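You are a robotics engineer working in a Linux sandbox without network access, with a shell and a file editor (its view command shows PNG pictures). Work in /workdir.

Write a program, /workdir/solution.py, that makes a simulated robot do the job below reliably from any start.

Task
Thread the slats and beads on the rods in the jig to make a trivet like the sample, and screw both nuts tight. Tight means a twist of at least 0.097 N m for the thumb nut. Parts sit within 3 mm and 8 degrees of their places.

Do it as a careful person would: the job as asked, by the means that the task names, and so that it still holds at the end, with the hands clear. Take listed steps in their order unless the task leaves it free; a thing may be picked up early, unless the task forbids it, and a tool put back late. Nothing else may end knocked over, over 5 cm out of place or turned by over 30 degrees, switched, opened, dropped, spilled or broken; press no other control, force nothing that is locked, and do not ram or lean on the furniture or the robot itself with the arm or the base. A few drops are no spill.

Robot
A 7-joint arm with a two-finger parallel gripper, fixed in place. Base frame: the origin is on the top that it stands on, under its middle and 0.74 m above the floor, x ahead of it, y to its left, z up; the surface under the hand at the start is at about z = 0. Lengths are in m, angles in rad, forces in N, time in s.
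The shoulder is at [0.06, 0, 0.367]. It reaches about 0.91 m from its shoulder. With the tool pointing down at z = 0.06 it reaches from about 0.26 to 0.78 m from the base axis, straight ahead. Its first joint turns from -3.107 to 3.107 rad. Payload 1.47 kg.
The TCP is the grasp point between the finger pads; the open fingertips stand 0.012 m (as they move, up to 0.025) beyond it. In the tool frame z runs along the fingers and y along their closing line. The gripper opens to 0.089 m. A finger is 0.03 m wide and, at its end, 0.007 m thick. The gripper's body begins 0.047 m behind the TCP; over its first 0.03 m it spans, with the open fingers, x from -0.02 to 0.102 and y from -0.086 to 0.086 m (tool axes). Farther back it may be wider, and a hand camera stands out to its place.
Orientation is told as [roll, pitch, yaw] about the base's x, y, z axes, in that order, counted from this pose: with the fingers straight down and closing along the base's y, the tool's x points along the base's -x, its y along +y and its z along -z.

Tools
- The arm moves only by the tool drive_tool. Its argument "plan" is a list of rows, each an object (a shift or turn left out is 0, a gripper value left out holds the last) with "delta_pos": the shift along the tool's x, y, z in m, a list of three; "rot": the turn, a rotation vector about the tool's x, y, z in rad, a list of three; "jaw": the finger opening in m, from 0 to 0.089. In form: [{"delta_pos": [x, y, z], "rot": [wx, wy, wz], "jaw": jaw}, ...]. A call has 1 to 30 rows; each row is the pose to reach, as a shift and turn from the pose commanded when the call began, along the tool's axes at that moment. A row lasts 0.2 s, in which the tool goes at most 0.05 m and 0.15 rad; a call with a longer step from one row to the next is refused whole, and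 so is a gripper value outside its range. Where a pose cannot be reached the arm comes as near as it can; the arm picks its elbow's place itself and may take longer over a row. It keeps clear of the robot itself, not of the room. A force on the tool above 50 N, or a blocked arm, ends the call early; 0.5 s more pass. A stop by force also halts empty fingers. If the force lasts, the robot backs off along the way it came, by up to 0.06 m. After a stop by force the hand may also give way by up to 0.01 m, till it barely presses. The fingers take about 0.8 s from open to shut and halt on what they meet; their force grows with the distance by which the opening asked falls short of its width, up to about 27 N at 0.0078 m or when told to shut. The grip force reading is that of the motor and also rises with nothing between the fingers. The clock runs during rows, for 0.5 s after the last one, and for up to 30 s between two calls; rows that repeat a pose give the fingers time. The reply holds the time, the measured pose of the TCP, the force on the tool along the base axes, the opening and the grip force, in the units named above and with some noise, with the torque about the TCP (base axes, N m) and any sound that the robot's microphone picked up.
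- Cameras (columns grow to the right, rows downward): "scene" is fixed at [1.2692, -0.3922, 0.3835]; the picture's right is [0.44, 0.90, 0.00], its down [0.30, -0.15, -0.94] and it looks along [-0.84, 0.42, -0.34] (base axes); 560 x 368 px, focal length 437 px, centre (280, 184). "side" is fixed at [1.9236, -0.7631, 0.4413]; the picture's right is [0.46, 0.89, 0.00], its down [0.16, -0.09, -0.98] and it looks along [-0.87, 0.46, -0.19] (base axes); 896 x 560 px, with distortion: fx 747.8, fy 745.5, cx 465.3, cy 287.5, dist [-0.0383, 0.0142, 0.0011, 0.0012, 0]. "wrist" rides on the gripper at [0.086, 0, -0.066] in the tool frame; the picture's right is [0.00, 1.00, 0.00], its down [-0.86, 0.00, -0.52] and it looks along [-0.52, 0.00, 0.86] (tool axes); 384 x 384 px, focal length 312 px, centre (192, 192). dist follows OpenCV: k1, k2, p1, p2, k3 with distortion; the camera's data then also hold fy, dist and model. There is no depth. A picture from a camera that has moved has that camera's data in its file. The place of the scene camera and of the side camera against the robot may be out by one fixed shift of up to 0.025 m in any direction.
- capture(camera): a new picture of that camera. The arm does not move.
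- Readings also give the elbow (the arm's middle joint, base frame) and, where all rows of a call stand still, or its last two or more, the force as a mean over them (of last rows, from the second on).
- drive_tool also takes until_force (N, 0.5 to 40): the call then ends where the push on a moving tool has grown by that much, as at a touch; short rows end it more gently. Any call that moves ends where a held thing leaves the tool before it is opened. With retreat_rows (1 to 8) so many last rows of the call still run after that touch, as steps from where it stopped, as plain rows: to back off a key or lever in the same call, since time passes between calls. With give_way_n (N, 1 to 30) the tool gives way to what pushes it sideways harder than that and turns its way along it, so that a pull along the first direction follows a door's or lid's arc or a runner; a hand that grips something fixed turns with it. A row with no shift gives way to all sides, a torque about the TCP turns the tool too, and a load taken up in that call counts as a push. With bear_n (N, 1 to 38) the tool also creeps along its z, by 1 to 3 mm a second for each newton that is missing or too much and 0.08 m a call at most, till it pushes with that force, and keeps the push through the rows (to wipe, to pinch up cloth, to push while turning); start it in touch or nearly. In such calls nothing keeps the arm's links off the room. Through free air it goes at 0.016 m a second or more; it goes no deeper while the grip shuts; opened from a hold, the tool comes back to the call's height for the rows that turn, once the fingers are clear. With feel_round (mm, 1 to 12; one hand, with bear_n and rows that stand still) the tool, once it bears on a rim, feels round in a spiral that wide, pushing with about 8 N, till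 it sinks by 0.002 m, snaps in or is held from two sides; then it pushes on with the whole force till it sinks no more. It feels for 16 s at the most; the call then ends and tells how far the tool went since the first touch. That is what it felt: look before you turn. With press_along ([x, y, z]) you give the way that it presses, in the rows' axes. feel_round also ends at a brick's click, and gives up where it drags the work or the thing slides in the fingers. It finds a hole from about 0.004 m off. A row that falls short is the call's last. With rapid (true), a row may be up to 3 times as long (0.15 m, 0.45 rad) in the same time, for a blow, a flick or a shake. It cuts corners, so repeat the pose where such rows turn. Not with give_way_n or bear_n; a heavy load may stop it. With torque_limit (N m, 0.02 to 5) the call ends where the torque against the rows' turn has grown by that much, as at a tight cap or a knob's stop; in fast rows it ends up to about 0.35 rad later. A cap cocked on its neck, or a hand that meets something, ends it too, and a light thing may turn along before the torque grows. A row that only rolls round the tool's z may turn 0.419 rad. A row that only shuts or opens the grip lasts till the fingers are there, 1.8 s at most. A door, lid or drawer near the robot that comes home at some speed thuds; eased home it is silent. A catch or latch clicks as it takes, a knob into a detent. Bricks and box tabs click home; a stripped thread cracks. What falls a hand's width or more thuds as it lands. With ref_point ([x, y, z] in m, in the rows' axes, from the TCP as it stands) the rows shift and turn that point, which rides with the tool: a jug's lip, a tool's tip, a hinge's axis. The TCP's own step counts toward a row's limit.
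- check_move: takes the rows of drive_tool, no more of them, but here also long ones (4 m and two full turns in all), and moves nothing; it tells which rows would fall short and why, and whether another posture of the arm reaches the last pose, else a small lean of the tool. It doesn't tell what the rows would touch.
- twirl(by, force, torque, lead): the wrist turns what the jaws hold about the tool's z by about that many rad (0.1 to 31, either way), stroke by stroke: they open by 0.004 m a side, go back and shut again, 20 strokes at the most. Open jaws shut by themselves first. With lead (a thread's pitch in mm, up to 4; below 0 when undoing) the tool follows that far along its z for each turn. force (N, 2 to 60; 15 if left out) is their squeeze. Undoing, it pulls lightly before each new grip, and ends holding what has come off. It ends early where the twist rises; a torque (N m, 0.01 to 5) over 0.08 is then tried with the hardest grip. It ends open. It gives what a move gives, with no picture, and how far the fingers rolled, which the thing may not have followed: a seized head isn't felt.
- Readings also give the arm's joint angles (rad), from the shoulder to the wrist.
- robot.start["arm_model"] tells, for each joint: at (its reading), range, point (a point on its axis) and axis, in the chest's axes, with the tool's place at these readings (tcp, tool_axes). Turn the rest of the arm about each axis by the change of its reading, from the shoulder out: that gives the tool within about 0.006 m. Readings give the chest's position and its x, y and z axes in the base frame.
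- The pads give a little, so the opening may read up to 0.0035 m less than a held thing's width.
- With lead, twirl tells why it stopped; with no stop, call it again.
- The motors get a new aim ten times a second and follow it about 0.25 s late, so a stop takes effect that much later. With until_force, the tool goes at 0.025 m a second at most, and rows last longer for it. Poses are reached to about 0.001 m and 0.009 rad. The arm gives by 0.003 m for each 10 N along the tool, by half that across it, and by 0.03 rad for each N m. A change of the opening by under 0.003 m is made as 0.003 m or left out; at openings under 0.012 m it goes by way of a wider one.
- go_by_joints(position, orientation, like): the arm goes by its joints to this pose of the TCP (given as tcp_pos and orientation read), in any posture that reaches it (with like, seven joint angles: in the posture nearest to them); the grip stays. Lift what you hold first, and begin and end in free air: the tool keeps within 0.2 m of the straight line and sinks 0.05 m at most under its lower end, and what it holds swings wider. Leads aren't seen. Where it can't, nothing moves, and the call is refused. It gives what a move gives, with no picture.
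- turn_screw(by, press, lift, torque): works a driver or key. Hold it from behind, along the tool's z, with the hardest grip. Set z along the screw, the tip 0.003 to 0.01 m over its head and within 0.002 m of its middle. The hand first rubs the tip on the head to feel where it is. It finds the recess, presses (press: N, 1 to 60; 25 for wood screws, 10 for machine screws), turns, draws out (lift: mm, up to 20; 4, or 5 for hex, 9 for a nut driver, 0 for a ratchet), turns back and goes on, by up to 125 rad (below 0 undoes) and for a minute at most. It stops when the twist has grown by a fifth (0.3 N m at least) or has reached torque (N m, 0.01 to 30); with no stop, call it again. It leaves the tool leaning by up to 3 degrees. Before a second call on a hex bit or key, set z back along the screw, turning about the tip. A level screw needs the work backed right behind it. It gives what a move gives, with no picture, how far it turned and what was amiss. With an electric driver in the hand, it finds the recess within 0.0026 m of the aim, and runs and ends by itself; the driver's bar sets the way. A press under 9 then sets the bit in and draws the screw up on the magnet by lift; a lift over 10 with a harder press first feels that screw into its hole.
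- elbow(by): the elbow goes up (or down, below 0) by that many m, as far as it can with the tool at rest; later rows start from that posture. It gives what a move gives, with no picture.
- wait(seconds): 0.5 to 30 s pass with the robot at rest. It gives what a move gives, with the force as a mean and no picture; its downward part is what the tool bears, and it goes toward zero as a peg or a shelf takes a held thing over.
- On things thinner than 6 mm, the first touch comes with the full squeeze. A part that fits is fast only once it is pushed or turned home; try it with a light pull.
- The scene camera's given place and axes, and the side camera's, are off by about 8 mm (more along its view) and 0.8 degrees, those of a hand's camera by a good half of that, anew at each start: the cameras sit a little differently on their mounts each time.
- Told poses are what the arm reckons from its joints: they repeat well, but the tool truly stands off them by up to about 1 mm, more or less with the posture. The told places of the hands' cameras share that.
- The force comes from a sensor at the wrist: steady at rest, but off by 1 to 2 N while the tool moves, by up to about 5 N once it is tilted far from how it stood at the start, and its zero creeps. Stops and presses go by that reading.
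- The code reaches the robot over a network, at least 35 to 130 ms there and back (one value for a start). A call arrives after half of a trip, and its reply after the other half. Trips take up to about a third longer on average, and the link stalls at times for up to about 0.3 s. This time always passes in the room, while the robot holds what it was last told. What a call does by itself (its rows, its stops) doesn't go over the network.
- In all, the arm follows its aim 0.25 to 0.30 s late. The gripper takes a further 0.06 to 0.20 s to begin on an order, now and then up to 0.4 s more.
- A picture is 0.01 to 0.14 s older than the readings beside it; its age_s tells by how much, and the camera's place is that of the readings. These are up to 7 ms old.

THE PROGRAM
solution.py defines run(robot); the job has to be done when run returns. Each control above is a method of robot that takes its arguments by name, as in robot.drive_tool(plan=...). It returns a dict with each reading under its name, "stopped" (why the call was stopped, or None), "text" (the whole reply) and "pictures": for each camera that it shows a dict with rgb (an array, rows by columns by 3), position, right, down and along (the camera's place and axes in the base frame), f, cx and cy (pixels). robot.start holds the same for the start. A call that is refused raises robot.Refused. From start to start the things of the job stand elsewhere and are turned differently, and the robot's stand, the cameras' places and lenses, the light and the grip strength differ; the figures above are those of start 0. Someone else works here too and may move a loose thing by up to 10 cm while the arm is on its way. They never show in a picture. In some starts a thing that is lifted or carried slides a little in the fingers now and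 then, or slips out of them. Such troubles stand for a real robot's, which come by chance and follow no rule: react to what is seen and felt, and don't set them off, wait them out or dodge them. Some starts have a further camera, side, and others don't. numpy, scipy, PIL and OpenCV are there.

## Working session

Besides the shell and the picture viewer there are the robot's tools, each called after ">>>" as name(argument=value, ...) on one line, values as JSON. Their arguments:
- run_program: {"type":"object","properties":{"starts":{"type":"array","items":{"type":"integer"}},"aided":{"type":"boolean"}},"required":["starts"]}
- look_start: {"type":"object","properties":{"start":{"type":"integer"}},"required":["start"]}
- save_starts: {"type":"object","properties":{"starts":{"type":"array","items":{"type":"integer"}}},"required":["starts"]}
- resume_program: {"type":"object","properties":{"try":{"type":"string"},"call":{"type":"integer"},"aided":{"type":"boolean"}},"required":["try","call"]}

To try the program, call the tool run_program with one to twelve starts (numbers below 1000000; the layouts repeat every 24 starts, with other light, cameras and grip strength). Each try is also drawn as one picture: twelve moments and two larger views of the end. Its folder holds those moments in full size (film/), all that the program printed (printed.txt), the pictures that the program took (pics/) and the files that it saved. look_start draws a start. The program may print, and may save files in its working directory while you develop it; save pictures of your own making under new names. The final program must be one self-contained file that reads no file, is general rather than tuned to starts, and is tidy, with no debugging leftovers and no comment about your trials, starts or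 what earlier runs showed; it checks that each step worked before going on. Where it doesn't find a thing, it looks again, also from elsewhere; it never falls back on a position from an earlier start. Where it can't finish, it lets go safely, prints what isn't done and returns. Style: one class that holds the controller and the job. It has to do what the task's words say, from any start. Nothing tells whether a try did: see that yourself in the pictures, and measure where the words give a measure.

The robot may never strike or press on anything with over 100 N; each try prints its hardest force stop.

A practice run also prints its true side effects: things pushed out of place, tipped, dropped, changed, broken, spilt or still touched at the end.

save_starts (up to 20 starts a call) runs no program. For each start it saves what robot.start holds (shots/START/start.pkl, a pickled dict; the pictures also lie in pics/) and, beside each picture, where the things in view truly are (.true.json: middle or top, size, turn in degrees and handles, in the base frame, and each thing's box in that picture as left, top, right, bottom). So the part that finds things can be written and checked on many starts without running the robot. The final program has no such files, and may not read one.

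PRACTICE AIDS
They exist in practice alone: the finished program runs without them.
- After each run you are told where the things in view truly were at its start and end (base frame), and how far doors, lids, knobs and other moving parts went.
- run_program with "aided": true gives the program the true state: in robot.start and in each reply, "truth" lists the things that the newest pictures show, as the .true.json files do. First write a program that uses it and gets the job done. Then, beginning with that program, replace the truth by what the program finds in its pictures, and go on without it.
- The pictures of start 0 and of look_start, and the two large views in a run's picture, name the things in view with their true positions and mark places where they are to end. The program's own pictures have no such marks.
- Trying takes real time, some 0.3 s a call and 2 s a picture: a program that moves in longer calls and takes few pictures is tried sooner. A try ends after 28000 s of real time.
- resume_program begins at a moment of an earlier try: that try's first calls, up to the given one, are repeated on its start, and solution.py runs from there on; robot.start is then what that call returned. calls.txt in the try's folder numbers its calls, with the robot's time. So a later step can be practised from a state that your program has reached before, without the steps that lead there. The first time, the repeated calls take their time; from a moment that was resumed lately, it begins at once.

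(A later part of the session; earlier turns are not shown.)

```bash
cd /workdir && tail -n +151 runs/013_start1/notes.txt; cat src/c_vision.py
```

```text
      dark[848.8 105.2   7.5] t0 m0.66 h0.49 v8
      nut[ 505.1 -167.8    8.6] t0 m0.88 h0.00 v11
      nut[491.1 -26.9   8.6] t0 m0.74 h0.00 v7
      bead[ 303.2 -258.9    6.3] t0 m0.91 h0.39 v6
      bead[ 182.2 -282.7    6.9] t90 m0.85 h0.66 v6 [14s]
   #386 grip_for(dark[848.8 105.2   7.5] t0 m0.66 h0.49 v8) -> pose[847. 106.  33.] tilt 28 gap 30 cost 6.7 room 20.0 sq False  
   #390 grip_for(dark[850.9 105.7   0.3] t0 m0.72 h0.38 v8) -> pose[814. 123.  31.] tilt 21 gap 30 cost 16.5 room 20.0 sq False  
  #394 inspect(dark[851.3 105.1   1. ] t0 m0.67 h0.63 v8) -> pose[814. 122.  31.] tilt 21 gap 30 cost 16.5 room 20.0 sq False  
 #397 pick(dark[851.3 105.1   1. ] t0 m0.67 h0.63 v8) -> True gap 16.1 held dark[27.7  0.  41.4] t21 m0.67 h0.63 v8 
 #402 put_down() -> None  
   #402 grip_for(dark[659.6 120.1   3.2] t0 m0.67 h0.63 v0) -> pose[660. 120.  27.] tilt 0 gap 30 cost 1.0 room 20.0 sq True  
   #406 grip_for(dark[659.3 120.5   7.5] t0 m0.77 h1.11 v0) -> pose[659. 121.  28.] tilt 0 gap 30 cost 0.0 room 20.0 sq True  
   #408 grip_for(dark[658.4 119.7   4.6] t4 m0.81 h0.87 v0) -> pose[659. 121.  29.] tilt 4 gap 30 cost 1.0 room 20.0 sq True  
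  #410 inspect(dark[659.6 120.8   7.5] t0 m0.74 h1.17 v0) -> None  
 #410 pick(dark[659.6 120.8   7.5] t0 m0.74 h1.17 v0) -> False gap 29.5 held None 
    REFUSED go_by_joints it found no way there; nothing moved
    #413 swing True drive_tool [ 271.38 -212.72  380.  ] [-0.28 -0.98 -0.38  2.67 -0.41  1.14  0.32] None
 #433 take_stock([10]) -> None 
      pale[ 760.3 -262.8    7.5] t0 m0.80 h0.76 v4
      dark[657.7 120.    7.5] t0 m0.80 h0.96 v3
      nut[ 505.3 -167.9    8.6] t0 m0.91 h0.00 v4
      nut[491.2 -26.8   8.6] t0 m0.75 h0.00 v4
      bead[ 303.1 -258.9    6.3] t0 m0.97 h0.56 v3
      bead[ 182.  -282.8    6.9] t90 m0.91 h0.71 v2 
   #433 grip_for(dark[657.7 120.    7.5] t0 m0.80 h0.96 v3) -> pose[658. 120.  28.] tilt 0 gap 30 cost 0.0 room 20.0 sq True  
  #437 inspect(dark[657.6 119.8   7.5] t0 m0.82 h1.24 v3) -> pose[658. 120.  29.] tilt 0 gap 30 cost 0.0 room 20.0 sq True  
 #440 pick(dark[657.6 119.8   7.5] t0 m0.82 h1.24 v3) -> True gap 16.1 held dark[ 0.2  0.  21.1] t0 m0.82 h1.24 v3 
   #444 check_held() -> True dark[-0.2 -0.8 22.1] t0 m0.68 h1.24 v3 
  #447 start_on_rods([479.3 -72.1   0. ], 0.0050) -> True  
 #450 thread([479.3 -72.1   0. ], 0.1219) -> True  
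  #453 on_stack(dark, [479.3 -72.1   0. ], 0.1219) -> dark[480.5 -70.8 127.2] t0 m0.84 h-1.00 v0  
 #453 seated(dark, [479.3 -72.1   0. ], 0.1219) -> True  
#453 add(dark, [0, 1]) -> None  [25s]
   #453 grip_for(bead[ 303.1 -258.9    6.3] t0 m0.97 h0.56 v3) -> pose[ 303. -259.   28.] tilt 0 gap 28 cost 0.0 room 20.0 sq True  
  #458 inspect(bead[ 304.  -258.5    6.3] t0 m0.87 h1.30 v3) -> pose[ 304. -258.   28.] tilt 0 gap 28 cost 0.0 room 20.0 sq True  
 #461 pick(bead[ 304.  -258.5    6.3] t0 m0.87 h1.30 v3) -> True gap 13.6 held bead[-0.3  0.  22.1] t0 m0.87 h1.30 v3 
   #465 check_held() -> True bead[-0.5 -0.6 22.1] t0 m0.97 h1.30 v3 
  #468 start_on_rods([431.3 -71.7   0. ], 0.0050) -> True  
 #471 thread([431.3 -71.7   0. ], 0.1369) -> True  
  #474 on_stack(bead, [431.3 -71.7   0. ], 0.1369) -> bead[432.2 -72.  142.4] t0 m0.89 h-1.00 v0  
 #474 seated(bead, [431.3 -71.7   0. ], 0.1369) -> True  
#474 add(bead, [0]) -> None  
   #474 grip_for(bead[ 182.  -282.8    6.9] t90 m0.91 h0.71 v2) -> pose[ 173. -287.   27.] tilt 0 gap 28 cost 0.7 room 20.0 sq True  
   #478 grip_for(bead[ 182.7 -283.6    6.3] t0 m0.83 h1.75 v2) -> pose[ 183. -284.   28.] tilt 0 gap 28 cost 0.0 room 20.0 sq True  
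  #482 inspect(bead[ 182.8 -282.9    6.3] t0 m0.87 h1.12 v2) -> pose[ 183. -283.   28.] tilt 0 gap 28 cost 0.0 room 20.0 sq True  
 #485 pick(bead[ 182.8 -282.9    6.3] t0 m0.87 h1.12 v2) -> True gap 13.3 held bead[-0.2  0.  21.9] t0 m0.87 h1.12 v2 
   #489 check_held() -> True bead[ 0.2 -0.7 21.9] t0 m0.99 h1.12 v2 
  #492 start_on_rods([527.3 -72.5   0. ], 0.0050) -> True  
 #495 thread([527.3 -72.5   0. ], 0.1369) -> True  
  #498 on_stack(bead, [527.3 -72.5   0. ], 0.1369) -> bead[528.  -73.4 142.3] t0 m0.87 h-1.00 v0  
 #498 seated(bead, [527.3 -72.5   0. ], 0.1369) -> True  
#498 add(bead, [1]) -> None  
   #498 grip_for(pale[ 760.3 -262.8    7.5] t0 m0.80 h0.76 v4) -> pose[ 762. -263.   29.] tilt 14 gap 30 cost 4.4 room 20.0 sq False  
  #502 inspect(pale[ 761.  -262.1    7.5] t0 m0.89 h1.34 v4) -> pose[ 763. -262.   29.] tilt 14 gap 30 cost 4.4 room 20.0 sq False  
 #505 pick(pale[ 761.  -262.1    7.5] t0 m0.89 h1.34 v4) -> True gap 16.1 held pale[-7.2  0.  21.2] t14 m0.89 h1.34 v4 
    #509 drive stopped at [ 562.2 -259.3   29.7] aim [ 562.01 -259.91   25.8 ] F [ 0.5 -0.1  0.6] stopped in row 8: the force on the tool changed by as much as was asked; the commanded pos
 #510 put_down() -> None  
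   #510 grip_for(pale[ 560.3 -259.4    7.4] t0 m0.89 h1.34 v0) -> pose[ 560. -259.   28.] tilt 0 gap 30 cost 0.3 room 20.0 sq True  
  #514 inspect(pale[ 561.1 -259.6    7.5] t0 m0.94 h1.80 v0) -> pose[ 561. -260.   28.] tilt 0 gap 30 cost 0.3 room 20.0 sq True  
 #517 pick(pale[ 561.1 -259.6    7.5] t0 m0.94 h1.80 v0) -> True gap 16.1 held pale[-0.5  0.  21. ] t0 m0.94 h1.80 v0 
   #521 check_held() -> True pale[-1.  -0.8 21.3] t0 m0.76 h1.80 v0 
  #527 start_on_rods([479.3 -72.1   0. ], 0.0050) -> True  
 #530 thread([479.3 -72.1   0. ], 0.1495) -> True  
  #533 on_stack(pale, [479.3 -72.1   0. ], 0.1495) -> pale[480.5 -71.8 156.1] t1 m0.93 h-1.00 v0  
 #533 seated(pale, [479.3 -72.1   0. ], 0.1495) -> True  
#533 add(pale, [0, 1]) -> None  
  #533 grip_for(nut[491.2 -26.8   8.6] t0 m0.75 h0.00 v4) -> None  
 #533 inspect(nut[491.2 -26.8   8.6] t0 m0.75 h0.00 v4) -> None  
#533 pick(nut[491.2 -26.8   8.6] t0 m0.75 h0.00 v4) -> False gap 30.1 held None 
    REFUSED go_by_joints it found no way there; nothing moved
    #536 swing True drive_tool [ 271.38 -212.72  380.  ] [-0.33 -0.97 -0.35  2.67 -0.37  1.12  0.29] None
#556 take_stock([10]) -> None 
      nut[ 505.3 -167.8    8.6] t0 m0.84 h0.00 v4
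      nut[491.1 -26.9   8.6] t0 m0.75 h0.00 v3 
  #556 grip_for(nut[491.1 -26.9   8.6] t0 m0.75 h0.00 v3) -> None  
 #556 inspect(nut[491.1 -26.9   8.6] t0 m0.75 h0.00 v3) -> None  
#556 pick(nut[491.1 -26.9   8.6] t0 m0.75 h0.00 v3) -> False gap 88.7 held None 
    REFUSED go_by_joints it found no way there; nothing moved
    #558 swing True drive_tool [ 271.38 -212.72  380.  ] [-0.37 -0.95 -0.32  2.67 -0.34  1.11  0.26] None
#581 take_stock([10]) -> None 
      nut[ 505.3 -167.9    8.6] t0 m0.86 h0.00 v5
      nut[491.  -26.9   8.6] t0 m0.75 h0.00 v5 
  #581 grip_for(nut[491.  -26.9   8.6] t0 m0.75 h0.00 v5) -> None  
 #581 inspect(nut[491.  -26.9   8.6] t0 m0.75 h0.00 v5) -> None  
#581 pick(nut[491.  -26.9   8.6] t0 m0.75 h0.00 v5) -> False gap 88.7 held None 
    REFUSED go_by_joints it found no way there; nothing moved
    #583 swing True drive_tool [ 271.38 -212.72  380.  ] [-0.37 -0.95 -0.32  2.67 -0.34  1.11  0.26] None
#602 take_stock([10]) -> None 
      nut[ 505.3 -167.6    8.6] t0 m0.86 h0.00 v4
      nut[491.  -26.8   8.6] t0 m0.71 h0.00 v3 
  #602 grip_for(nut[491.  -26.8   8.6] t0 m0.71 h0.00 v3) -> None  
 #602 inspect(nut[491.  -26.8   8.6] t0 m0.71 h0.00 v3) -> None  
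#602 pick(nut[491.  -26.8   8.6] t0 m0.71 h0.00 v3) -> False gap 88.7 held None 
    REFUSED go_by_joints it found no way there; nothing moved
    #604 swing True drive_tool [ 271.38 -212.72  380.  ] [-0.36 -0.96 -0.33  2.68 -0.34  1.11  0.26] None
    REFUSED go_by_joints it found no way there; nothing moved
    #629 swing True drive_tool [ 237.26 -237.93  410.  ] [-0.34 -1.01 -0.41  2.58 -0.41  1.24  0.2 ] None
#648 take_stock([10]) -> None 
      nut[ 504.9 -168.3    8.6] t0 m0.84 h0.00 v11 [11s]
  #648 grip_for(nut[ 504.9 -168.3    8.6] t0 m0.84 h0.00 v11) -> pose[ 505. -168.   28.] tilt 0 gap 29 cost 0.0 room 14.8 sq True  
 #652 inspect(nut[ 505.2 -167.4    8.6] t0 m0.92 h0.00 v11) -> pose[ 505. -167.   28.] tilt 0 gap 29 cost 0.0 room 14.8 sq True  
#655 pick(nut[ 505.2 -167.4    8.6] t0 m0.92 h0.00 v11) -> True gap 14.9 held nut[-0.5  0.  19.1] t0 m0.92 h0.00 v11 
nut fetched at call 655
    # ------------------------------------------------------------------ pictures

    def look(self):
        """Take a wrist picture and return it as a view."""
        return self.view(self.robot.capture(camera="wrist")["pictures"]["wrist"])

    def view(self, picture):
        """A picture's tool pose and colour maps, the colours taken relative to the table's."""
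        axes = np.column_stack([picture["right"], picture["down"], picture["along"]])
        R = Rotation.from_matrix(axes @ CAMERA_AXES.T).as_matrix()
        p = picture["position"] - R @ CAMERA_PLACE
        if self.camera_bias is None:
            self.camera_bias = p - self.p
        colour = np.log(cv2.GaussianBlur(picture["rgb"].astype(np.float32), (0, 0), 0.7) + 4)
        if self.table_colour is None:
            lit = colour[colour.mean(-1) > np.log(50)]
            blue = lit[:, 2] - lit[:, 0]
            self.table_colour = np.median(lit[abs(blue - np.percentile(blue, 75)) < 0.06], 0)
        colour -= self.table_colour
        warm = colour[..., 0] - colour[..., 2]
        view = Record(p=p - self.camera_bias, R=R, f=picture["f"], gap=self.gap,
                      centre=np.array([picture["cx"], picture["cy"]]) - 0.5,
                      root=np.exp(colour / 2), light=np.exp(colour.mean(-1)), warm=warm,
                      hue=(colour[..., 1] - colour[..., 2]) / np.maximum(warm, 0.2))
        view.clear = self.unhidden(view)
        return view

    def camera(self, view, mount=None):
        mount = self.mount if mount is None else mount
        return view.p + view.R @ (CAMERA_PLACE + mount[:3]), view.R @ CAMERA_AXES @ turn(mount[3:])

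    def project(self, view, points, mount=None):
        place, axes = self.camera(view, mount)
        seen = (points - place) @ axes
        return view.f * seen[..., :2] / np.maximum(seen[..., 2:], 1e-3) + view.centre

    def ray(self, view, pixel):
        return self.camera(view)[1] @ np.r_[(pixel - view.centre) / view.f, 1]

    def on_level(self, view, pixel, z):
        place, ray = self.camera(view)[0], self.ray(view, pixel)
        return place + ray * (z - place[2]) / ray[2]

    @staticmethod
    def finger_boxes(gap):
        """Boxes round the fingers in tool axes, the two fingertips first."""
        tip = np.sqrt(0.055 ** 2 - (gap / 2 - 0.009) ** 2) - 0.030
        boxes = []
        for thickness, back, front in ((0.007, 0.040, 0), (0.012, 0.040, 0.012),
                                       (0.022, 0.055, 0.034), (0.040, 0.095, 0.050)):
            for side in (-1, 1):
                inner, outer = side * gap / 2, side * (gap / 2 + thickness)
                boxes.append([[-0.015, min(inner, outer), tip - back],
                              [0.015, max(inner, outer), tip - front]])
        return np.array(boxes)

    def unhidden(self, view):
        """Mask of the pixels that the fingers do not cover."""
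        mask = np.ones(view.light.shape, np.uint8)
        for low, high in self.finger_boxes(view.gap):
            pixels = self.project(view, lattice(low, high, 1.0) @ view.R.T + view.p)
            cv2.fillConvexPoly(mask, cv2.convexHull(pixels.round().astype(np.int32)), 0)
        mask[[0, -1]] = mask[:, [0, -1]] = 0
        return cv2.erode(mask, np.ones((5, 5), np.uint8)) > 0

    def mask(self, view, kind):
        hue = view.hue - self.wood_hue
        if kind == "dark":
            return (view.warm > 0.36) & (hue < -0.085) & (view.light > 0.2)
        if kind == "pale":
            return (view.warm > 0.55) & (hue > 0.032)
        if kind == "nut":
            return (view.warm > 0.5) & (hue > 0.07)
        if kind == "wood":
            return (view.warm > 0.5) & (hue > -0.085) & (hue < 0.032)
        if kind == "table":
            return (view.warm < 0.16) & (view.light > 0.3)
        size = int(view.f * 0.03 / self.camera(view)[0][2]) | 1
        around = cv2.morphologyEx(view.light, cv2.MORPH_CLOSE, np.ones((size, size), np.uint8))
        return (view.light < 0.66 * around) & (view.hue * view.warm < 0.55)

    # ------------------------------------------------------------------ finding parts

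    @staticmethod
    def shape(kind):
        """Corners of a part's outer shape in its own axes; z is along its holes."""
        if kind not in PROFILE:
            return lattice(-SLAT / 2, SLAT / 2, 1.0)
        return np.vstack([radius * CIRCLE + height * UP for radius, height in PROFILE[kind]])

    def surface(self, part):
        points = self.shape(part.kind) if part.kind in PROFILE else lattice(-SLAT / 2, SLAT / 2, 0.006)
        return points @ part.R.T + part.c

    def detect(self, view, kind):
        """Rough places of the parts of one kind in one view."""
        return self.detect_round(view, kind) if kind in PROFILE else self.detect_slats(view, kind)

    def detect_round(self, view, kind):
        mask = ndimage.binary_fill_holes(self.mask(view, kind)).astype(np.uint8)
        _, _, blobs, middles = cv2.connectedComponentsWithStats(mask)
        found = []
        for (_, _, width, height, area), middle in zip(blobs[1:], middles[1:]):
            if area < 15 or not view.clear[int(middle[1]), int(middle[0])]:
                continue
            c = self.on_level(view, middle, HEIGHT[kind] / 2)
            outline = cv2.convexHull(self.project(view, c + self.shape(kind)).astype(np.float32))
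            low, high = outline.min((0, 1)), outline.max((0, 1))
            if (0.5 < area / cv2.contourArea(outline) < 1.9
                    and (np.array([width, height]) < 1.5 * (high - low) + 1).all()
                    and low.min() > 2 and (high < np.array(mask.shape[::-1]) - 3).all()):
                found.append(Record(kind=kind, c=c, R=np.eye(3)))
        return found

    def detect_slats(self, view, kind, level=0.012):
        """Match a bar of a slat's size, at all angles, against the view laid flat."""
        middle = self.on_level(view, view.centre, level)
        steps = np.arange(-132, 133) * 0.0025
        plane = middle + np.stack([*np.meshgrid(steps, steps), np.zeros((265, 265))], -1)
        flat = probe(self.mask(view, kind), self.project(view, plane))
        x, y = np.meshgrid(steps[94:171], steps[94:171])
        angles, scores = np.arange(36) * np.pi / 36, []
        for angle in angles:
            along = abs(x * np.cos(angle) + y * np.sin(angle))
            across = abs(y * np.cos(angle) - x * np.sin(angle))
            core = (along < 0.074) & (across < 0.005)
            sides = (along < 0.074) & (across > 0.019) & (across < 0.025)
            ends = (along > 0.085) & (along < 0.095) & (across < 0.005)
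            bar = core / core.sum() - 0.7 * sides / sides.sum() - 0.5 * ends / ends.sum()
            scores.append(cv2.filter2D(flat, -1, bar.astype(np.float32), borderType=cv2.BORDER_CONSTANT))
        scores = np.array(scores)
        best, found = cv2.GaussianBlur(scores.max(0), (0, 0), 1), []
        while best.max() > 0.62:
            row, column = np.unravel_index(best.argmax(), best.shape)
            c, R = plane[row, column], turn(angles[scores[:, row, column].argmax()] * UP)
            found.append(Record(kind=kind, c=c - 0.004 * UP, R=R))
            best[(abs((plane - c) @ R)[..., :2] < [0.1, 0.014]).all(-1)] = 0
        return found

    def outline(self, view, part, size=SLAT, holes=False):
        """Points on a part's visible edges, in its own axes, and their normals in the picture."""
        if part.kind in PROFILE:
            corners = self.shape(part.kind)
            pixels = self.project(view, corners @ part.R.T + part.c).astype(np.float32)
            ring = corners[cv2.convexHull(pixels, returnPoints=False)[:, 0]]
            edges = [(a, b, 0) for a, b in zip(ring, np.roll(ring, -1, 0))]
        else:
            eye, edges = (self.camera(view)[0] - part.c) @ part.R, []
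            for axis, *sides in product(range(3), (-1, 1), (-1, 1)):
                corner, along = np.roll([0, *sides], axis) * size / 2, np.eye(3)[axis] * size / 2
                if (np.sign(corner) * eye > size / 2).any():
                    edges.append((corner - along, corner + along, 2.5))
            for x in (-ROD_OFFSET, ROD_OFFSET) * holes:
                ring = HOLE_RADIUS * CIRCLE + [x, 0, np.sign(eye[2]) * (size[2] / 2 - 0.0008)]
                edges += [(a, b, 0) for a, b in zip(ring, np.roll(ring, -1, 0))]
        starts, ends, margins = map(np.array, zip(*edges))
        spans = np.subtract(*self.project(view, np.array([ends, starts]) @ part.R.T + part.c))
        lengths = np.maximum(norm(spans), 1e-6)
        counts = np.clip(lengths / 2, 1, 50).astype(int) * (lengths > 2 * margins)
        edge = np.repeat(np.arange(len(edges)), counts)
        share = (np.arange(len(edge)) - (np.cumsum(counts) - counts)[edge] + 0.5) / counts[edge]
        share += (1 - 2 * share) * (margins / lengths)[edge]
        return (starts[edge] + share[:, None] * (ends - starts)[edge],
                (spans[:, ::-1] * [1, -1] / lengths[:, None])[edge])

    @staticmethod
    def nearest_edges(view, pixels, normals, reach, dark_inside):
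        """Offset in px and weight of the best edge along each normal, and which were in sight."""
        offsets = np.arange(-reach - 0.5, reach + 0.6, 0.25)
        lines = pixels[:, None] + normals[:, None] * offsets[:, None]
        sideways = normals[:, None, ::-1] * [0.7, -0.7]
        colours = sum(probe(view.root, lines + k * sideways, cv2.INTER_CUBIC) for k in (-1, 0, 1)) / 3
        change, offsets = colours[:, 4:] - colours[:, :-4], offsets[2:-2]
        strength = change.sum(-1) / 3 ** 0.5 if dark_inside else norm(change)
        best = (strength * np.exp(-0.5 * (offsets / reach) ** 2)).argmax(1)
        in_sight = probe(view.clear, lines).min(1) > 0.99
        weight = np.clip(strength[np.arange(len(best)), best] / 0.03, 0, 1)
        return offsets[best], weight * in_sight * (best > 0) * (best < len(offsets) - 1), in_sight

    def fit(self, part, views, freedom, reaches=(5, 4, 3, 2, 2), **model):
        """Move a part's model till its edges lie on those in the views.

        freedom tells how far it may shift along and turn about its own axes; a round outline
        may also swell by a little, as blur makes it. The result's support is the number of
        edge points that were found, its match their share.
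        """
        part, swell = Record(**vars(part)), 0.15 * (part.kind in PROFILE)
        for reach in reaches:
            terms = []
            for view in views:
                own, normals = self.outline(view, part, **model)
                if len(own):
                    points = own @ part.R.T + part.c
                    pixels = self.project(view, points)
                    moved = self.project(view, points + 1e-4 * part.R.T[:, None])
                    slope = ((moved - pixels) * normals).sum(-1).T / 1e-4
                    slope = np.c_[np.c_[slope, np.cross(own, slope)] * freedom, np.full(len(own), swell)]
                    terms.append((slope, *self.nearest_edges(view, pixels, normals, reach, part.kind == "bead")))
            if not terms:
                return Record(**{**vars(part), "support": 0, "match": 0})
            slopes, offsets, weights, in_sight = (np.concatenate(term) for term in zip(*terms))
            step = np.zeros(7)
            for _ in range(4):
                trust = weights / (1 + ((offsets - slopes @ step) / (0.3 * reach)) ** 2)
                step = np.linalg.solve((slopes.T * trust) @ slopes + np.eye(7), (slopes.T * trust) @ offsets)
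            part.c = part.c + part.R @ (step[:3] * freedom[:3])
            part.R = part.R @ turn(step[3:6] * freedom[3:])
        part.support = (weights * np.exp(-0.5 * ((offsets - slopes @ step) / 0.6) ** 2)).sum()
        part.match = part.support / max(in_sight.sum(), 8)
        return part

    def gather(self, views, kind, sightings):
        """Group the sightings of one kind by place; each group lists (view, part)."""
        groups = []
        for view, parts in zip(views, sightings):
            for part in parts:
                for group in groups:
                    first = group[0][1]
                    if (norm(np.mean([seen.c for _, seen in group], 0) - part.c) < 0.022
                            and group[-1][0] is not view
                            and (kind in PROFILE or abs(first.R[:, 0] @ part.R[:, 0]) > 0.97)):
                        group.append((view, part))
                        break
                else:
                    groups.append([(view, part)])
        return sorted(groups, key=len, reverse=True)


    def covers(self, view, corners, points):
        """Whether the convex body with these corners hides each point, or lies behind it."""
        hull = cv2.convexHull(self.project(view, corners).astype(np.float32))
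        return [cv2.pointPolygonTest(hull, tuple(pixel.tolist()), False) >= 0
                for pixel in self.project(view, points)]

    def hole_contrast(self, part, views):
        """How clearly the views show holes where the part should have them."""
        places, rim = ([0], 0.0052) if part.kind in PROFILE else ([-ROD_OFFSET, ROD_OFFSET], 0.0062)
        contrasts, weights = [0], [1e-6]
        for view, x, side in product(views, places, (-1,) if part.kind == "nut" else (-1, 1)):
            middle = np.array([x, 0, side * HEIGHT[part.kind] / 2])
            eye = (self.camera(view)[0] - part.c) @ part.R - middle
            pixels = self.project(view, (middle + np.array([0.0013 * CIRCLE, rim * CIRCLE])) @ part.R.T + part.c)
            if side * eye[2] > 0.35 * norm(eye) and probe(view.clear, pixels).min() > 0.99:
                inside, around = np.log(probe(view.root, pixels))
                contrasts.append(2 * np.median(norm(inside - np.median(around, 0))) / 3 ** 0.5)
                weights.append(side * eye[2] / norm(eye) ** 3)
        return np.average(contrasts, weights=weights)

    def attitude(self, part, views):
        """Fit a part as it may stand or lie, and return the best fit."""
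        fit = self.round_attitude if part.kind in PROFILE else self.slat_attitude
        part = fit(part, sorted(views, key=lambda view: norm(self.camera(view)[0] - part.c))[:6])
        part.upright = abs(part.R[2, 2]) > 0.7
        return part

    def rested(self, part, R, supports):
        """The part with these axes, set on the support that is nearest to its underside."""
        part = Record(**{**vars(part), "R": R})
        rises = np.array(supports) - self.surface(part)[:, 2].min()
        rise = rises[abs(rises).argmin()]
        part.c = part.c + rise * UP * (abs(rise) < 0.005)
        return part

    def round_attitude(self, part, views):
        supports = (0, BOARD_TOP, JIG[2])
        fits = [self.fit(self.rested(part, np.eye(3), supports), views, [0.01, 0.01, 0, 0, 0, 0])]
        for yaw in np.arange(12 if part.kind == "nut" else 6) * np.pi / 6:
            lying = self.rested(part, turn(yaw * UP) @ turn([0, np.pi / 2, 0]), supports)
            fits.append(self.fit(lying, views, [0, 0.01, 0.01, 0.3, 0, 0], (4, 2, 2)))
        for fit in fits:
            fit.holes = self.hole_contrast(fit, views)
        return max(fits, key=lambda fit: fit.match + 0.4 * min(fit.holes, 0.7) * (part.kind == "bead"))

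    def slat_attitude(self, part, views):
        fits = [self.fit(Record(**{**vars(part), "R": self.face_up(part.R) @ turn([roll, 0, 0])}),
                         views, [0.01, 0.01, 0.01, 0.1, 0.1, 0.1]) for roll in (-0.25, 0, 0.25)]
        part = max(fits, key=lambda fit: fit.match)
        level = self.rested(part, turn(bearing(part.R[:, 0]) * UP), (0, RAIL_TOP, BOARD_TOP, JIG[2]))
        level = self.fit(level, views, [0.01, 0.01, 0, 0, 0, 0.1])
        if abs(part.R[2, 0]) < 0.035 and level.match > part.match - 0.1:
            part = level
        else:
            part = self.rested(part, self.face_up(part.R), (0,))
        part.holes = self.hole_contrast(part, views)
        if part.holes < 0.35:
            part.R = part.R @ turn([np.pi / 2, 0, 0])
        return part

    @staticmethod
    def face_up(R):
        """A slat's axes turned about its length so that z is the normal of its upper face."""
        return max((R @ turn([quarter * np.pi / 2, 0, 0]) for quarter in range(4)), key=lambda R: R[2, 2])
```

```bash
cd /workdir && cat src/d_survey.py src/e_plan.py
```

```text
    # ------------------------------------------------------------------ survey

    def table_bearing(self):
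        """Direction of the blue table top, from the scene picture."""
        picture = self.robot.start["pictures"]["scene"]
        floor = lattice([-0.9, -0.9, 0], [0.9, 0.9, 0], 0.01)
        seen = (floor - picture["position"]) @ np.column_stack(
            [picture["right"], picture["down"], picture["along"]])
        pixels = picture["f"] * seen[:, :2] / np.maximum(seen[:, 2:], 1e-3) + [picture["cx"], picture["cy"]]
        colour = probe(cv2.GaussianBlur(picture["rgb"], (0, 0), 1.5), pixels[None])[0] + 10
        usable = (colour.sum(1) > 40) & (norm(floor) > 0.45) & (norm(floor) < 0.9)
        blue = np.log(colour[usable, 2] / colour[usable, 0])
        return bearing(floor[usable][blue > np.percentile(blue, 92) - 0.13].mean(0))

    def jig_in(self, view):
        """The jig's first slat in a view: a dark slat with plain wood along both sides."""
        wood = self.mask(view, "wood") | self.mask(view, "pale")
        flanks = np.array([[x, y, 0] for x in np.linspace(-0.085, 0.085, 12) for y in (-0.025, 0.025)])
        beyond = flanks * [0.8, 2, 1]
        for slat in self.detect_slats(view, "dark", FIRST_SLAT_TOP):
            c = np.r_[slat.c[:2], FIRST_SLAT_TOP]
            share = [probe(wood, self.project(view, points @ slat.R.T + c)[None]).mean()
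                     for points in (flanks, beyond)]
            if share[0] > 0.8 and share[1] < 0.55:
                outward = slat.R[:, 0] @ (c - SHOULDER) > 0
                return Record(kind="dark", c=c, R=slat.R @ turn(0 * UP if outward else np.pi * UP))
        return None

    def find_jig(self):
        """Look down on the table from high up till the jig is in view."""
        middle = self.table_bearing() - 0.12
        self.go(np.r_[self.p[:2], 0.42])
        for swing, radius in ((0, 0.42), (-0.4, 0.42), (0.3, 0.42), (0, 0.6), (-0.8, 0.42)):
            self.travel(turn((middle + swing) * UP) @ [radius, 0, 0.42], hand(middle + swing, CAMERA_TILT))
            self.table_colour = None
            view = self.look()
            self.jig = self.jig_in(view)
            if self.jig:
                return view
        raise RuntimeError("the jig was not found")

    def overview(self, shift=0.0):
        """Views of the whole working area, from different sides."""
        facing = bearing(self.jig.c)
        views = []
        for x, y, z, heading, pitch in (
                (0.30, -0.17, 0.38, -0.6, 0.30), (0.36, -0.06, 0.33, -0.3, 0.05),
                (0.34, 0.10, 0.33, 0.3, 0.15),
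                (0.38, 0.22, 0.40, 0.9, 0.40), (0.54, 0.20, 0.38, 1.1, 0.40),
                (0.72, 0.15, 0.34, 0.2, 0.50), (0.77, 0.00, 0.34, 0.0, 0.60),
                (0.75, -0.14, 0.34, -0.2, 0.50), (0.66, -0.06, 0.34, -0.3, 0.70),
                (0.50, -0.12, 0.34, -0.9, 0.35)):
            self.travel(turn(facing * UP) @ [x - shift, y - shift, z + shift],
                        hand(facing + heading, pitch), jaw=WIDE)
            views.append(self.look())
        return views

    def jig_views(self, poses):
        views = []
        for x, y, z, heading in poses:
            self.travel(self.jig.c * [1, 1, 0] + self.jig.R @ [x, y, z],
                        hand(bearing(self.jig.R[:, 0]) + heading))
            views.append(self.look())
        return views

    def calibrate(self, views):
        """Find the camera's place on the hand from beads that several views show."""
        sightings = [[self.fit_across(bead, view) for bead in self.detect(view, "bead")] for view in views]
        groups = [group for group in self.gather(views, "bead", sightings) if len(group) >= 3]
        if len(groups) < 4:
            raise RuntimeError("too few beads were seen to calibrate the camera")
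        pixels = [[self.project(view, bead.c) for view, bead in group] for group in groups]

        def misfit(values):
            mount, beads = values[:6], values[6:].reshape(-1, 3)
            errors = [self.project(view, c, mount) - pixel
                      for c, group, seen in zip(beads, groups, pixels)
                      for (view, _), pixel in zip(group, seen)]
            return np.concatenate(errors + [mount / 0.05, (beads[:, 2] - HEIGHT["bead"] / 2) * on_table / 0.002])

        values = np.concatenate([self.mount] + [np.mean([bead.c for _, bead in group], 0) for group in groups])
        on_table = np.zeros(len(groups))
        for loss, scale in (("soft_l1", 1.0), ("cauchy", 0.3), ("cauchy", 0.3)):
            values = least_squares(misfit, values, loss=loss, f_scale=scale, x_scale=0.001, max_nfev=40).x
            on_table = abs(values[8::3] - HEIGHT["bead"] / 2) < 0.005
        if np.median(abs(misfit(values))) > 0.4:
            raise RuntimeError("the camera's calibration does not fit the pictures")
        self.mount = values[:6]
        for view in views:
            view.clear = self.unhidden(view)

    def fit_across(self, part, view):
        """Fit a part to one view without changing its height."""
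        return self.fit(part, [view], [0.01, 0.01, 0, 0, 0, 0], (3, 2, 2))

    def measure_rod(self, guess, views):
        """Place of an upright rod from the sideways offsets of its two edges in each view."""
        offsets = np.arange(-60, 61) * 1e-4
        heights = np.linspace(0.09, ROD_TOP - 0.006, 60)
        lines = []
        for view in views:
            across = np.cross(guess - self.camera(view)[0], UP)
            across /= norm(across)
            pixels = self.project(view, guess + heights[:, None, None] * UP + offsets[:, None] * across)
            in_sight = probe(view.clear, pixels).min(1) > 0.99
            if in_sight.sum() < 20:
                continue
            colours = probe(view.root, pixels[in_sight], cv2.INTER_CUBIC)
            change = np.minimum(norm(colours[:, 6:] - colours[:, :-6]), 0.12).mean(0)
            span = round(2 * ROD_RADIUS / 1e-4)
            both = ndimage.gaussian_filter1d(change[span:] * change[:-span], 2)
            lines.append(np.r_[across[:2], (both.argmax() - (len(both) - 1) / 2) * 1e-4])
        lines = np.array(lines)
        if len(lines) < 3:
            raise RuntimeError("a rod is not in sight")
        result = least_squares(lambda shift: lines[:, :2] @ shift - lines[:, 2], np.zeros(2),
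                               loss="soft_l1", f_scale=2e-4, x_scale=1e-3)
        return guess + np.r_[result.x, 0]

    def measure_jig(self, views, close_views):
        top = np.array([*SLAT[:2], 0.002])
        self.jig = self.jig_in(views[0]) or self.jig
        slat = Record(kind="dark", c=self.jig.c - 0.001 * UP, R=self.jig.R)
        slat = self.fit(slat, views, [0.01, 0.01, 0.003, 0, 0, 0.1], size=top)
        guesses = [slat.c * [1, 1, 0] + side * ROD_OFFSET * slat.R[:, 0] for side in (-1, 1)]
        rods = [self.measure_rod(guess, close_views) for guess in guesses]
        if slat.match < 0.4 or max(norm(np.subtract(rods, guesses))) > 0.0025:
            raise RuntimeError("the rods were not found on the jig")
        self.rods = rods
        self.jig = Record(kind="dark", c=np.mean(rods, 0), R=turn(bearing(rods[1] - rods[0]) * UP))

    def find_sample(self, views):
        """Place the sample by its top slat."""
        slats = [self.fit(slat, views, [0.01, 0.01, 0.003, 0, 0, 0.1])
                 for view in views for slat in self.detect_slats(view, "pale", SAMPLE_TOP)]
        slats = [slat for slat in slats if slat.match > 0.5 and abs(slat.c[2] + 0.004 - SAMPLE_TOP) < 0.008]
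        if slats:
            self.sample = max(slats, key=lambda slat: slat.support)
            self.sample.c[2] = 0

    def towers(self, step=1.0):
        """Points in the sample's base, in the sample, and in the stack on the jig."""
        stack = lattice([*(-SLAT[:2] / 2), JIG[2]], [*(SLAT[:2] / 2), max(self.stack)], step)
        return [lattice(*box, step) @ self.sample.R.T + self.sample.c for box in SAMPLE_BOXES] + [
            stack @ self.jig.R.T + self.jig.c]

    def sightings(self, view, kind):
        parts = self.detect(view, kind)
        if not parts:
            return []
        hidden = np.any([self.covers(view, tower, np.array([part.c for part in parts]))
                         for tower in self.towers()], 0)
        return [part for part, out in zip(parts, hidden) if not out]

    @staticmethod
    def overlap(part, other):
        """Whether a part's middle lies in the place that another takes up."""
        offset = (part.c - other.c) * [1, 1, 0]
        if other.kind in PROFILE:
            return norm(offset) < 0.011
        along = offset @ other.R[:, 0]
        return abs(along) < SLAT[0] / 2 + 0.003 and norm(offset - along * other.R[:, 0]) < 0.012

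    def list_parts(self, views):
        """List the loose parts that the views agree on; return the sightings left in doubt."""
        self.loose, doubtful = [], []
        for kinds in (("pale", "dark"), ("nut",), ("bead",)):
            groups = [group for kind in kinds
                      for group in self.gather(views, kind, [self.sightings(view, kind) for view in views])]
            for group in sorted(groups, key=len, reverse=True):
                part = Record(kind=group[0][1].kind, c=np.mean([seen.c for _, seen in group], 0),
                              R=group[0][1].R, views=[view for view, _ in group], failures=0)
                if self.wanted[part.kind] == 0 or any(self.overlap(part, other) for other in self.loose):
                    continue
                if part.kind not in PROFILE:
                    part.views = [view for view in views if probe(view.clear, self.project(view, part.c)[None, None])]
                if len(part.views) > 1:
                    turning = 0 if part.kind in PROFILE else 0.1
                    part = self.fit(part, part.views, [0.01, 0.01, 0.01, 0, turning, turning])
                    if part.match > 0.3 and 0 < part.c[2] < 0.04:
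                        part = self.attitude(part, part.views)
                    if part.match > 0.6 and 0.003 < part.c[2] < 0.036:
                        self.loose.append(part)
                        continue
                doubtful.append(self.fit_across(group[0][1], group[0][0]))
        return sorted((part for part in doubtful if part.match > 0.4), key=lambda part: -part.match)

    def short_of(self, kind):
        return sum(part.kind == kind for part in self.loose) < self.wanted[kind]

    def view_of(self, place, heading, pitches, height):
        """A view of a place from a camera at this height, with the first pitch that works."""
        points = self.obstacles()
        for pitch in pitches:
            R = hand(heading, pitch)
            sight = R @ CAMERA_AXES[:, 2]
            p = place + sight * (height - place[2]) / sight[2] - R @ CAMERA_PLACE
            if norm((p - SHOULDER)[:2]) > 0.22 and self.best_pose([Record(p=p, R=R, gap=WIDE, cost=0)], points):
                return [self.look()] if self.travel(p, R) else []
        return []

    def take_stock(self, views):
        """List the loose parts, looking again where some are missing, and map the scenery."""
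        doubtful = self.list_parts(views)
        self.map_scenery(views)
        for part in [part for part in doubtful if self.short_of(part.kind)][:8]:
            if self.short_of(part.kind) and not any(self.overlap(part, other) for other in self.loose):
                for swing in (-0.5, 0.5):
                    heading = bearing(part.c - SHOULDER) + swing
                    views = views + self.view_of(part.c, heading, (0.25, 0.5, 0.75, 0), 0.38)
                self.list_parts(views)
        if any(self.short_of(kind) for kind in self.wanted):
            views = views + self.overview(0.03)
            self.list_parts(views)
        self.map_scenery(views)

    def share(self, views, masks, points):
        """For each point: the share of the views that show it in their mask, and their number."""
        hits, counts = np.zeros(len(points)), np.zeros(len(points))
        for view, mask in zip(views, masks):
            column, row = self.project(view, points).round().clip(0, len(mask) - 1).astype(int).T
            counts += view.clear[row, column]
            hits += (view.clear & mask)[row, column]
        return hits / np.maximum(counts, 1), counts

    def map_scenery(self, views):
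        """Points on what stands about, and the bare places of the table."""
        level = lattice(self.jig.c - [0.55, 0.55, 0], self.jig.c + [0.55, 0.55, 0], 0.003)
        side = round(len(level) ** 0.5)
        bare, counts = self.share(views, [self.mask(view, "table") for view in views], level)
        self.free_table = level[(bare > 0.7) & (counts >= 2)]

        wood, _ = self.share(views, [view.warm > 0.55 for view in views], level + BOARD_TOP * UP)
        flat = level[wood > 0.6] + BOARD_TOP * UP
        for part in self.loose:
            if part.c[2] < 0.0135:
                axes = turn(bearing(part.R[:, 0]) * UP)
                reach = [0.012, 0.012] if part.kind in PROFILE else SLAT[:2] / 2 + 0.005
                flat = flat[(abs((flat - part.c) @ axes)[:, :2] > reach).any(1)]

        across = self.jig.R[:, 1] * np.sign((self.sample.c - self.jig.c) @ self.jig.R[:, 1])
        base = (abs((level - self.sample.c) @ self.sample.R) < SAMPLE_BOXES[0, 1] + 0.02).all(1)
        covered = (bare < 0.1) & (counts >= 2) & ~base & ((level - self.jig.c) @ across > 0.15)
        wide = ndimage.binary_opening(covered.reshape(side, side), np.ones((9, 9)))
        rim = level[(wide & ~ndimage.binary_erosion(wide)).ravel()][::3]
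        clutter = np.vstack([rim + height * UP for height in np.arange(1, 12) * 0.01])

        edge = np.percentile((self.free_table - self.jig.c) @ across, 99.8)
        wall = lattice([-0.6, 0, 0], [0.5, 0, 0.6], 0.02) @ self.jig.R.T + self.jig.c + max(edge, 0.4) * across
        block = lattice(JIG * [-0.5, -0.5, 1], JIG * [0.5, 0.5, 1], 0.004) @ self.jig.R.T + self.jig.c
        column = lattice([0.01, -0.05, 0.1], [0.11, 0.05, 0.4], 0.015)
        self.scenery = np.vstack([flat, clutter, wall, block, lattice(*PLATE, 0.01), column])

    def survey(self):
        """Calibrate the camera, measure the jig, and map the parts and the scenery."""
        views = [self.find_jig()] + self.overview()
        wood = [view.hue[cv2.erode((view.warm > 0.55).astype(np.uint8), np.ones((15, 15))) > 0] for view in views]
        self.wood_hue = np.median(np.concatenate(wood))
        views += self.jig_views([(0, -0.03, 0.27, -1.7), (0, 0.03, 0.27, 1.7)])
        close_views = self.jig_views([(-0.01, 0.055, 0.25, 0), (-0.10, 0.055, 0.25, 0),
                                      (-0.10, -0.055, 0.25, 0), (-0.01, -0.055, 0.25, 0)])
        self.calibrate(views + close_views)
        self.measure_jig(views, close_views + views[-2:])
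        self.find_sample(views)
        if not self.sample:
            views += self.overview(0.04)
            self.find_sample(views)
        if not self.sample:
            raise RuntimeError("the sample was not found")
        self.take_stock(views + close_views)

    # ------------------------------------------------------------------ planning

    def obstacles(self, without=None):
        """Points on everything that the hand must not touch."""
        parts = [self.surface(part) for part in self.loose if part is not without]
        rods = [lattice(rod + FIRST_SLAT_TOP * UP, rod + ROD_TOP * UP, 0.004) for rod in self.rods]
        return np.vstack([self.scenery, *parts, *rods, *self.towers(0.008)])

    def corners(self, gap):
        """Corners of the boxes round the fingers and the hand, in tool axes."""
        boxes = np.vstack([self.finger_boxes(gap), HAND_BOXES])
        return boxes[:, list(product((0, 1), repeat=3)), [0, 1, 2]].reshape(-1, 3)

    def clearance(self, p, R, gap, points, exit_way=None):
        """Least distance from the hand to the points, at a pose and on its way out."""
        boxes = np.vstack([self.finger_boxes(gap), HAND_BOXES])
        middles, halves = boxes.mean(1), np.diff(boxes, axis=1)[:, 0] / 2
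        halves[4:] += 0.003
        local, least = (points - p) @ R, 0.02
        for rise in (0,) if exit_way is None else (0, 0.012, 0.03, 0.05, 0.08, 0.11, 0.15):
            near = local - rise * exit_way @ R if rise else local
            near = near[(abs(near - [0.025, 0, -0.135]) < [0.1, 0.1, 0.18]).all(1)]
            if len(near):
                outside = abs(near[:, None] - middles) - halves
                least = min(least, (norm(np.maximum(outside, 0)) + np.minimum(outside.max(-1), 0)).min())
            if least < -0.002:
                break
        return least

    def arm_clearance(self, joints, points):
        """Least distance from the wrist and the forearm to the points and to the table."""
        links = self.forward(joints)[3]
        forearm = np.linspace(links[5], links[3], 8)[:4]
        distances = norm(points[points[:, 2] > 0.04][:, None] - forearm)
        return min(distances.min(), forearm[:, 2].min()) - 0.065

    def best_pose(self, options, points):
        """The option of least cost that can be reached, tight clearance counted as a cost."""
        best = None
        for option in sorted(options, key=lambda option: option.cost):
            if best and option.cost >= best.cost:
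                break
            for exit_way in [UP] + [-option.R[:, 2]] * int(-0.99 < option.R[2, 2] < -0.7):
                over = self.way_out(option.p, option.R, exit_way)
                if not (self.within_reach(option.p, option.R) and self.within_reach(*over)):
                    continue
                room = self.clearance(option.p, option.R, option.gap, points, exit_way)
                cost = option.cost + 20 * max(0, 1 - room / 0.005) ** 2
                if room < -0.001 or (best and cost >= best.cost):
                    continue
                joints = self.posture(option.p, option.R)
                if joints is not None and self.posture(*over) is not None and self.arm_clearance(joints, points) > 0:
                    best = Record(**{**vars(option), "cost": cost, "room": room, "exit_way": exit_way})
        return best

    def round_grips(self, part):
        """Ways to grip a bead or a nut by its sides."""
        azimuth, bottom = bearing(part.c - SHOULDER), self.surface(part)[:, 2].min()
        tips = bottom + (0.0065 if bottom > 0.006 else 0.0035) - 0.001 * (not part.upright)
        headings = azimuth + np.arange(-10, 11) * np.pi / 12
        if not part.upright:
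            headings = bearing(part.R[:, 2]) + np.array([0, -0.2, 0.2, np.pi, np.pi - 0.2, np.pi + 0.2])
        for heading, pitch, spare, extra in product(
                headings, np.arange(-4, 5) * 0.175, (0.014, 0.007), (0, 0.004 if part.upright else 0.002)):
            R, gap = hand(heading, pitch), WIDTH[part.kind] + spare
            cost = 1.5 * (spare < 0.01) + 1000 * extra + 3 * (pitch != 0) + 6 * abs(pitch)
            cost += 0.5 * abs(wrap(heading - azimuth))
            x = -0.01 * np.clip(pitch / 0.35, -1, 1)
            if not part.upright:
                aligned = R[:2, 0] @ part.R[:2, 2] / norm(R[:2, 0])
                cost += 100 * (1 - abs(aligned)) + 8 * (part.kind == "nut" and aligned < 0)
                x = -0.01 if pitch >= 0 else x
            p = part.c - R @ [x, 0, TIP]
            p[2] = tips + extra - 0.001 * (pitch != 0) - (self.corners(gap) @ R.T)[:, 2].min()
            yield Record(p=p, R=R, gap=gap, cost=cost, square=pitch == 0)

    def slat_grips(self, part):
        """Ways to grip a slat across; one on its side is taken near its top edge."""
        azimuth, frame = bearing(part.c - SHOULDER), self.face_up(part.R)
        section = lattice(SLAT * [0, -0.5, -0.5], SLAT * [0, 0.5, 0.5], 1.0) @ part.R.T
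        top_edges = section[np.argsort(section @ frame[:, 2])[2:]]
        bites = {0.0115: 0, 0.0085: 1, 0.0055: 4, 0.0035: 9} if part.upright else {0.0055: 0, 0.008: 3, 0.0035: 9}
        for flip, pitch, roll in product((0, np.pi), np.arange(-5, 6) * 0.12, np.arange(-6, 7) * 0.08):
            R = frame @ hand(flip, pitch, roll)
            turning = abs(wrap(bearing(R[:, 0]) - azimuth))
            if turning > 2.8 or not self.within_reach(part.c - 0.07 * turn(azimuth * UP)[:, 0], R):
                continue
            for spare in (0.014, 0.008, 0.005):
                gap = np.ptp(section @ R[:, 1]) + spare
                lowest = (self.corners(gap) @ R.T)[:, 2].min()
                for along, bite in product((0, -0.018, 0.018, -0.04, 0.04, -0.06, 0.06), bites):
                    square = pitch == 0 and roll == 0 and abs(along) < 0.02
                    x = -0.01 * np.clip(pitch / 0.35, -1, 1)
                    p = part.c + along * frame[:, 0] - R @ [x, 0, TIP - bite - (top_edges @ R[:, 2]).max()]
                    if p[2] + lowest > 0.0012:
                        cost = (bites[bite] + 300 * (0.014 - spare) + 60 * abs(along) + 3 * (not square)
                                + 5 * abs(pitch) + 15 * abs(roll) + 0.5 * turning)
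                        yield Record(p=p, R=R, gap=gap, cost=cost, square=square)

    def grip_for(self, part):
        grips = self.round_grips(part) if part.kind in PROFILE else self.slat_grips(part)
        return self.best_pose(grips, self.obstacles(part))

    def clear_spots(self, lean):
        """Ways to set the held part on bare table; lean is the tool's axes at heading zero."""
        taken = np.vstack([self.surface(part) for part in self.loose] + self.towers())
        cells = np.round(self.free_table[:, :2] / 0.004).astype(int) + 300
        free = np.zeros((600, 600), bool)
        free[tuple(cells.T)] = True
        free[tuple((np.round(taken[:, :2] / 0.004).astype(int) + 300).T)] = False
        room = ndimage.distance_transform_edt(free) * 0.004
        for spot, swing in product(lattice([0, -0.7, 0], [0.7, 0.7, 0], 0.02), np.arange(-4, 5) * np.pi / 6):
            if not 0.3 < norm(spot - SHOULDER) < 0.62:
                continue
            R = turn((bearing(spot - SHOULDER) + swing) * UP) @ lean
            body = self.surface(self.held) @ R.T
            p = spot - [*(R @ self.held.c)[:2], body[:, 2].min()]
            margin = room[tuple((np.round((p + body)[:, :2] / 0.004).astype(int) + 300).T)].min()
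            if margin > 0.012:
                cost = 3 * norm(spot[:2] - self.p[:2]) + 0.5 * abs(swing) + 150 * max(0, 0.04 - margin)
                yield Record(p=p, R=R, gap=0.034, cost=cost)
```

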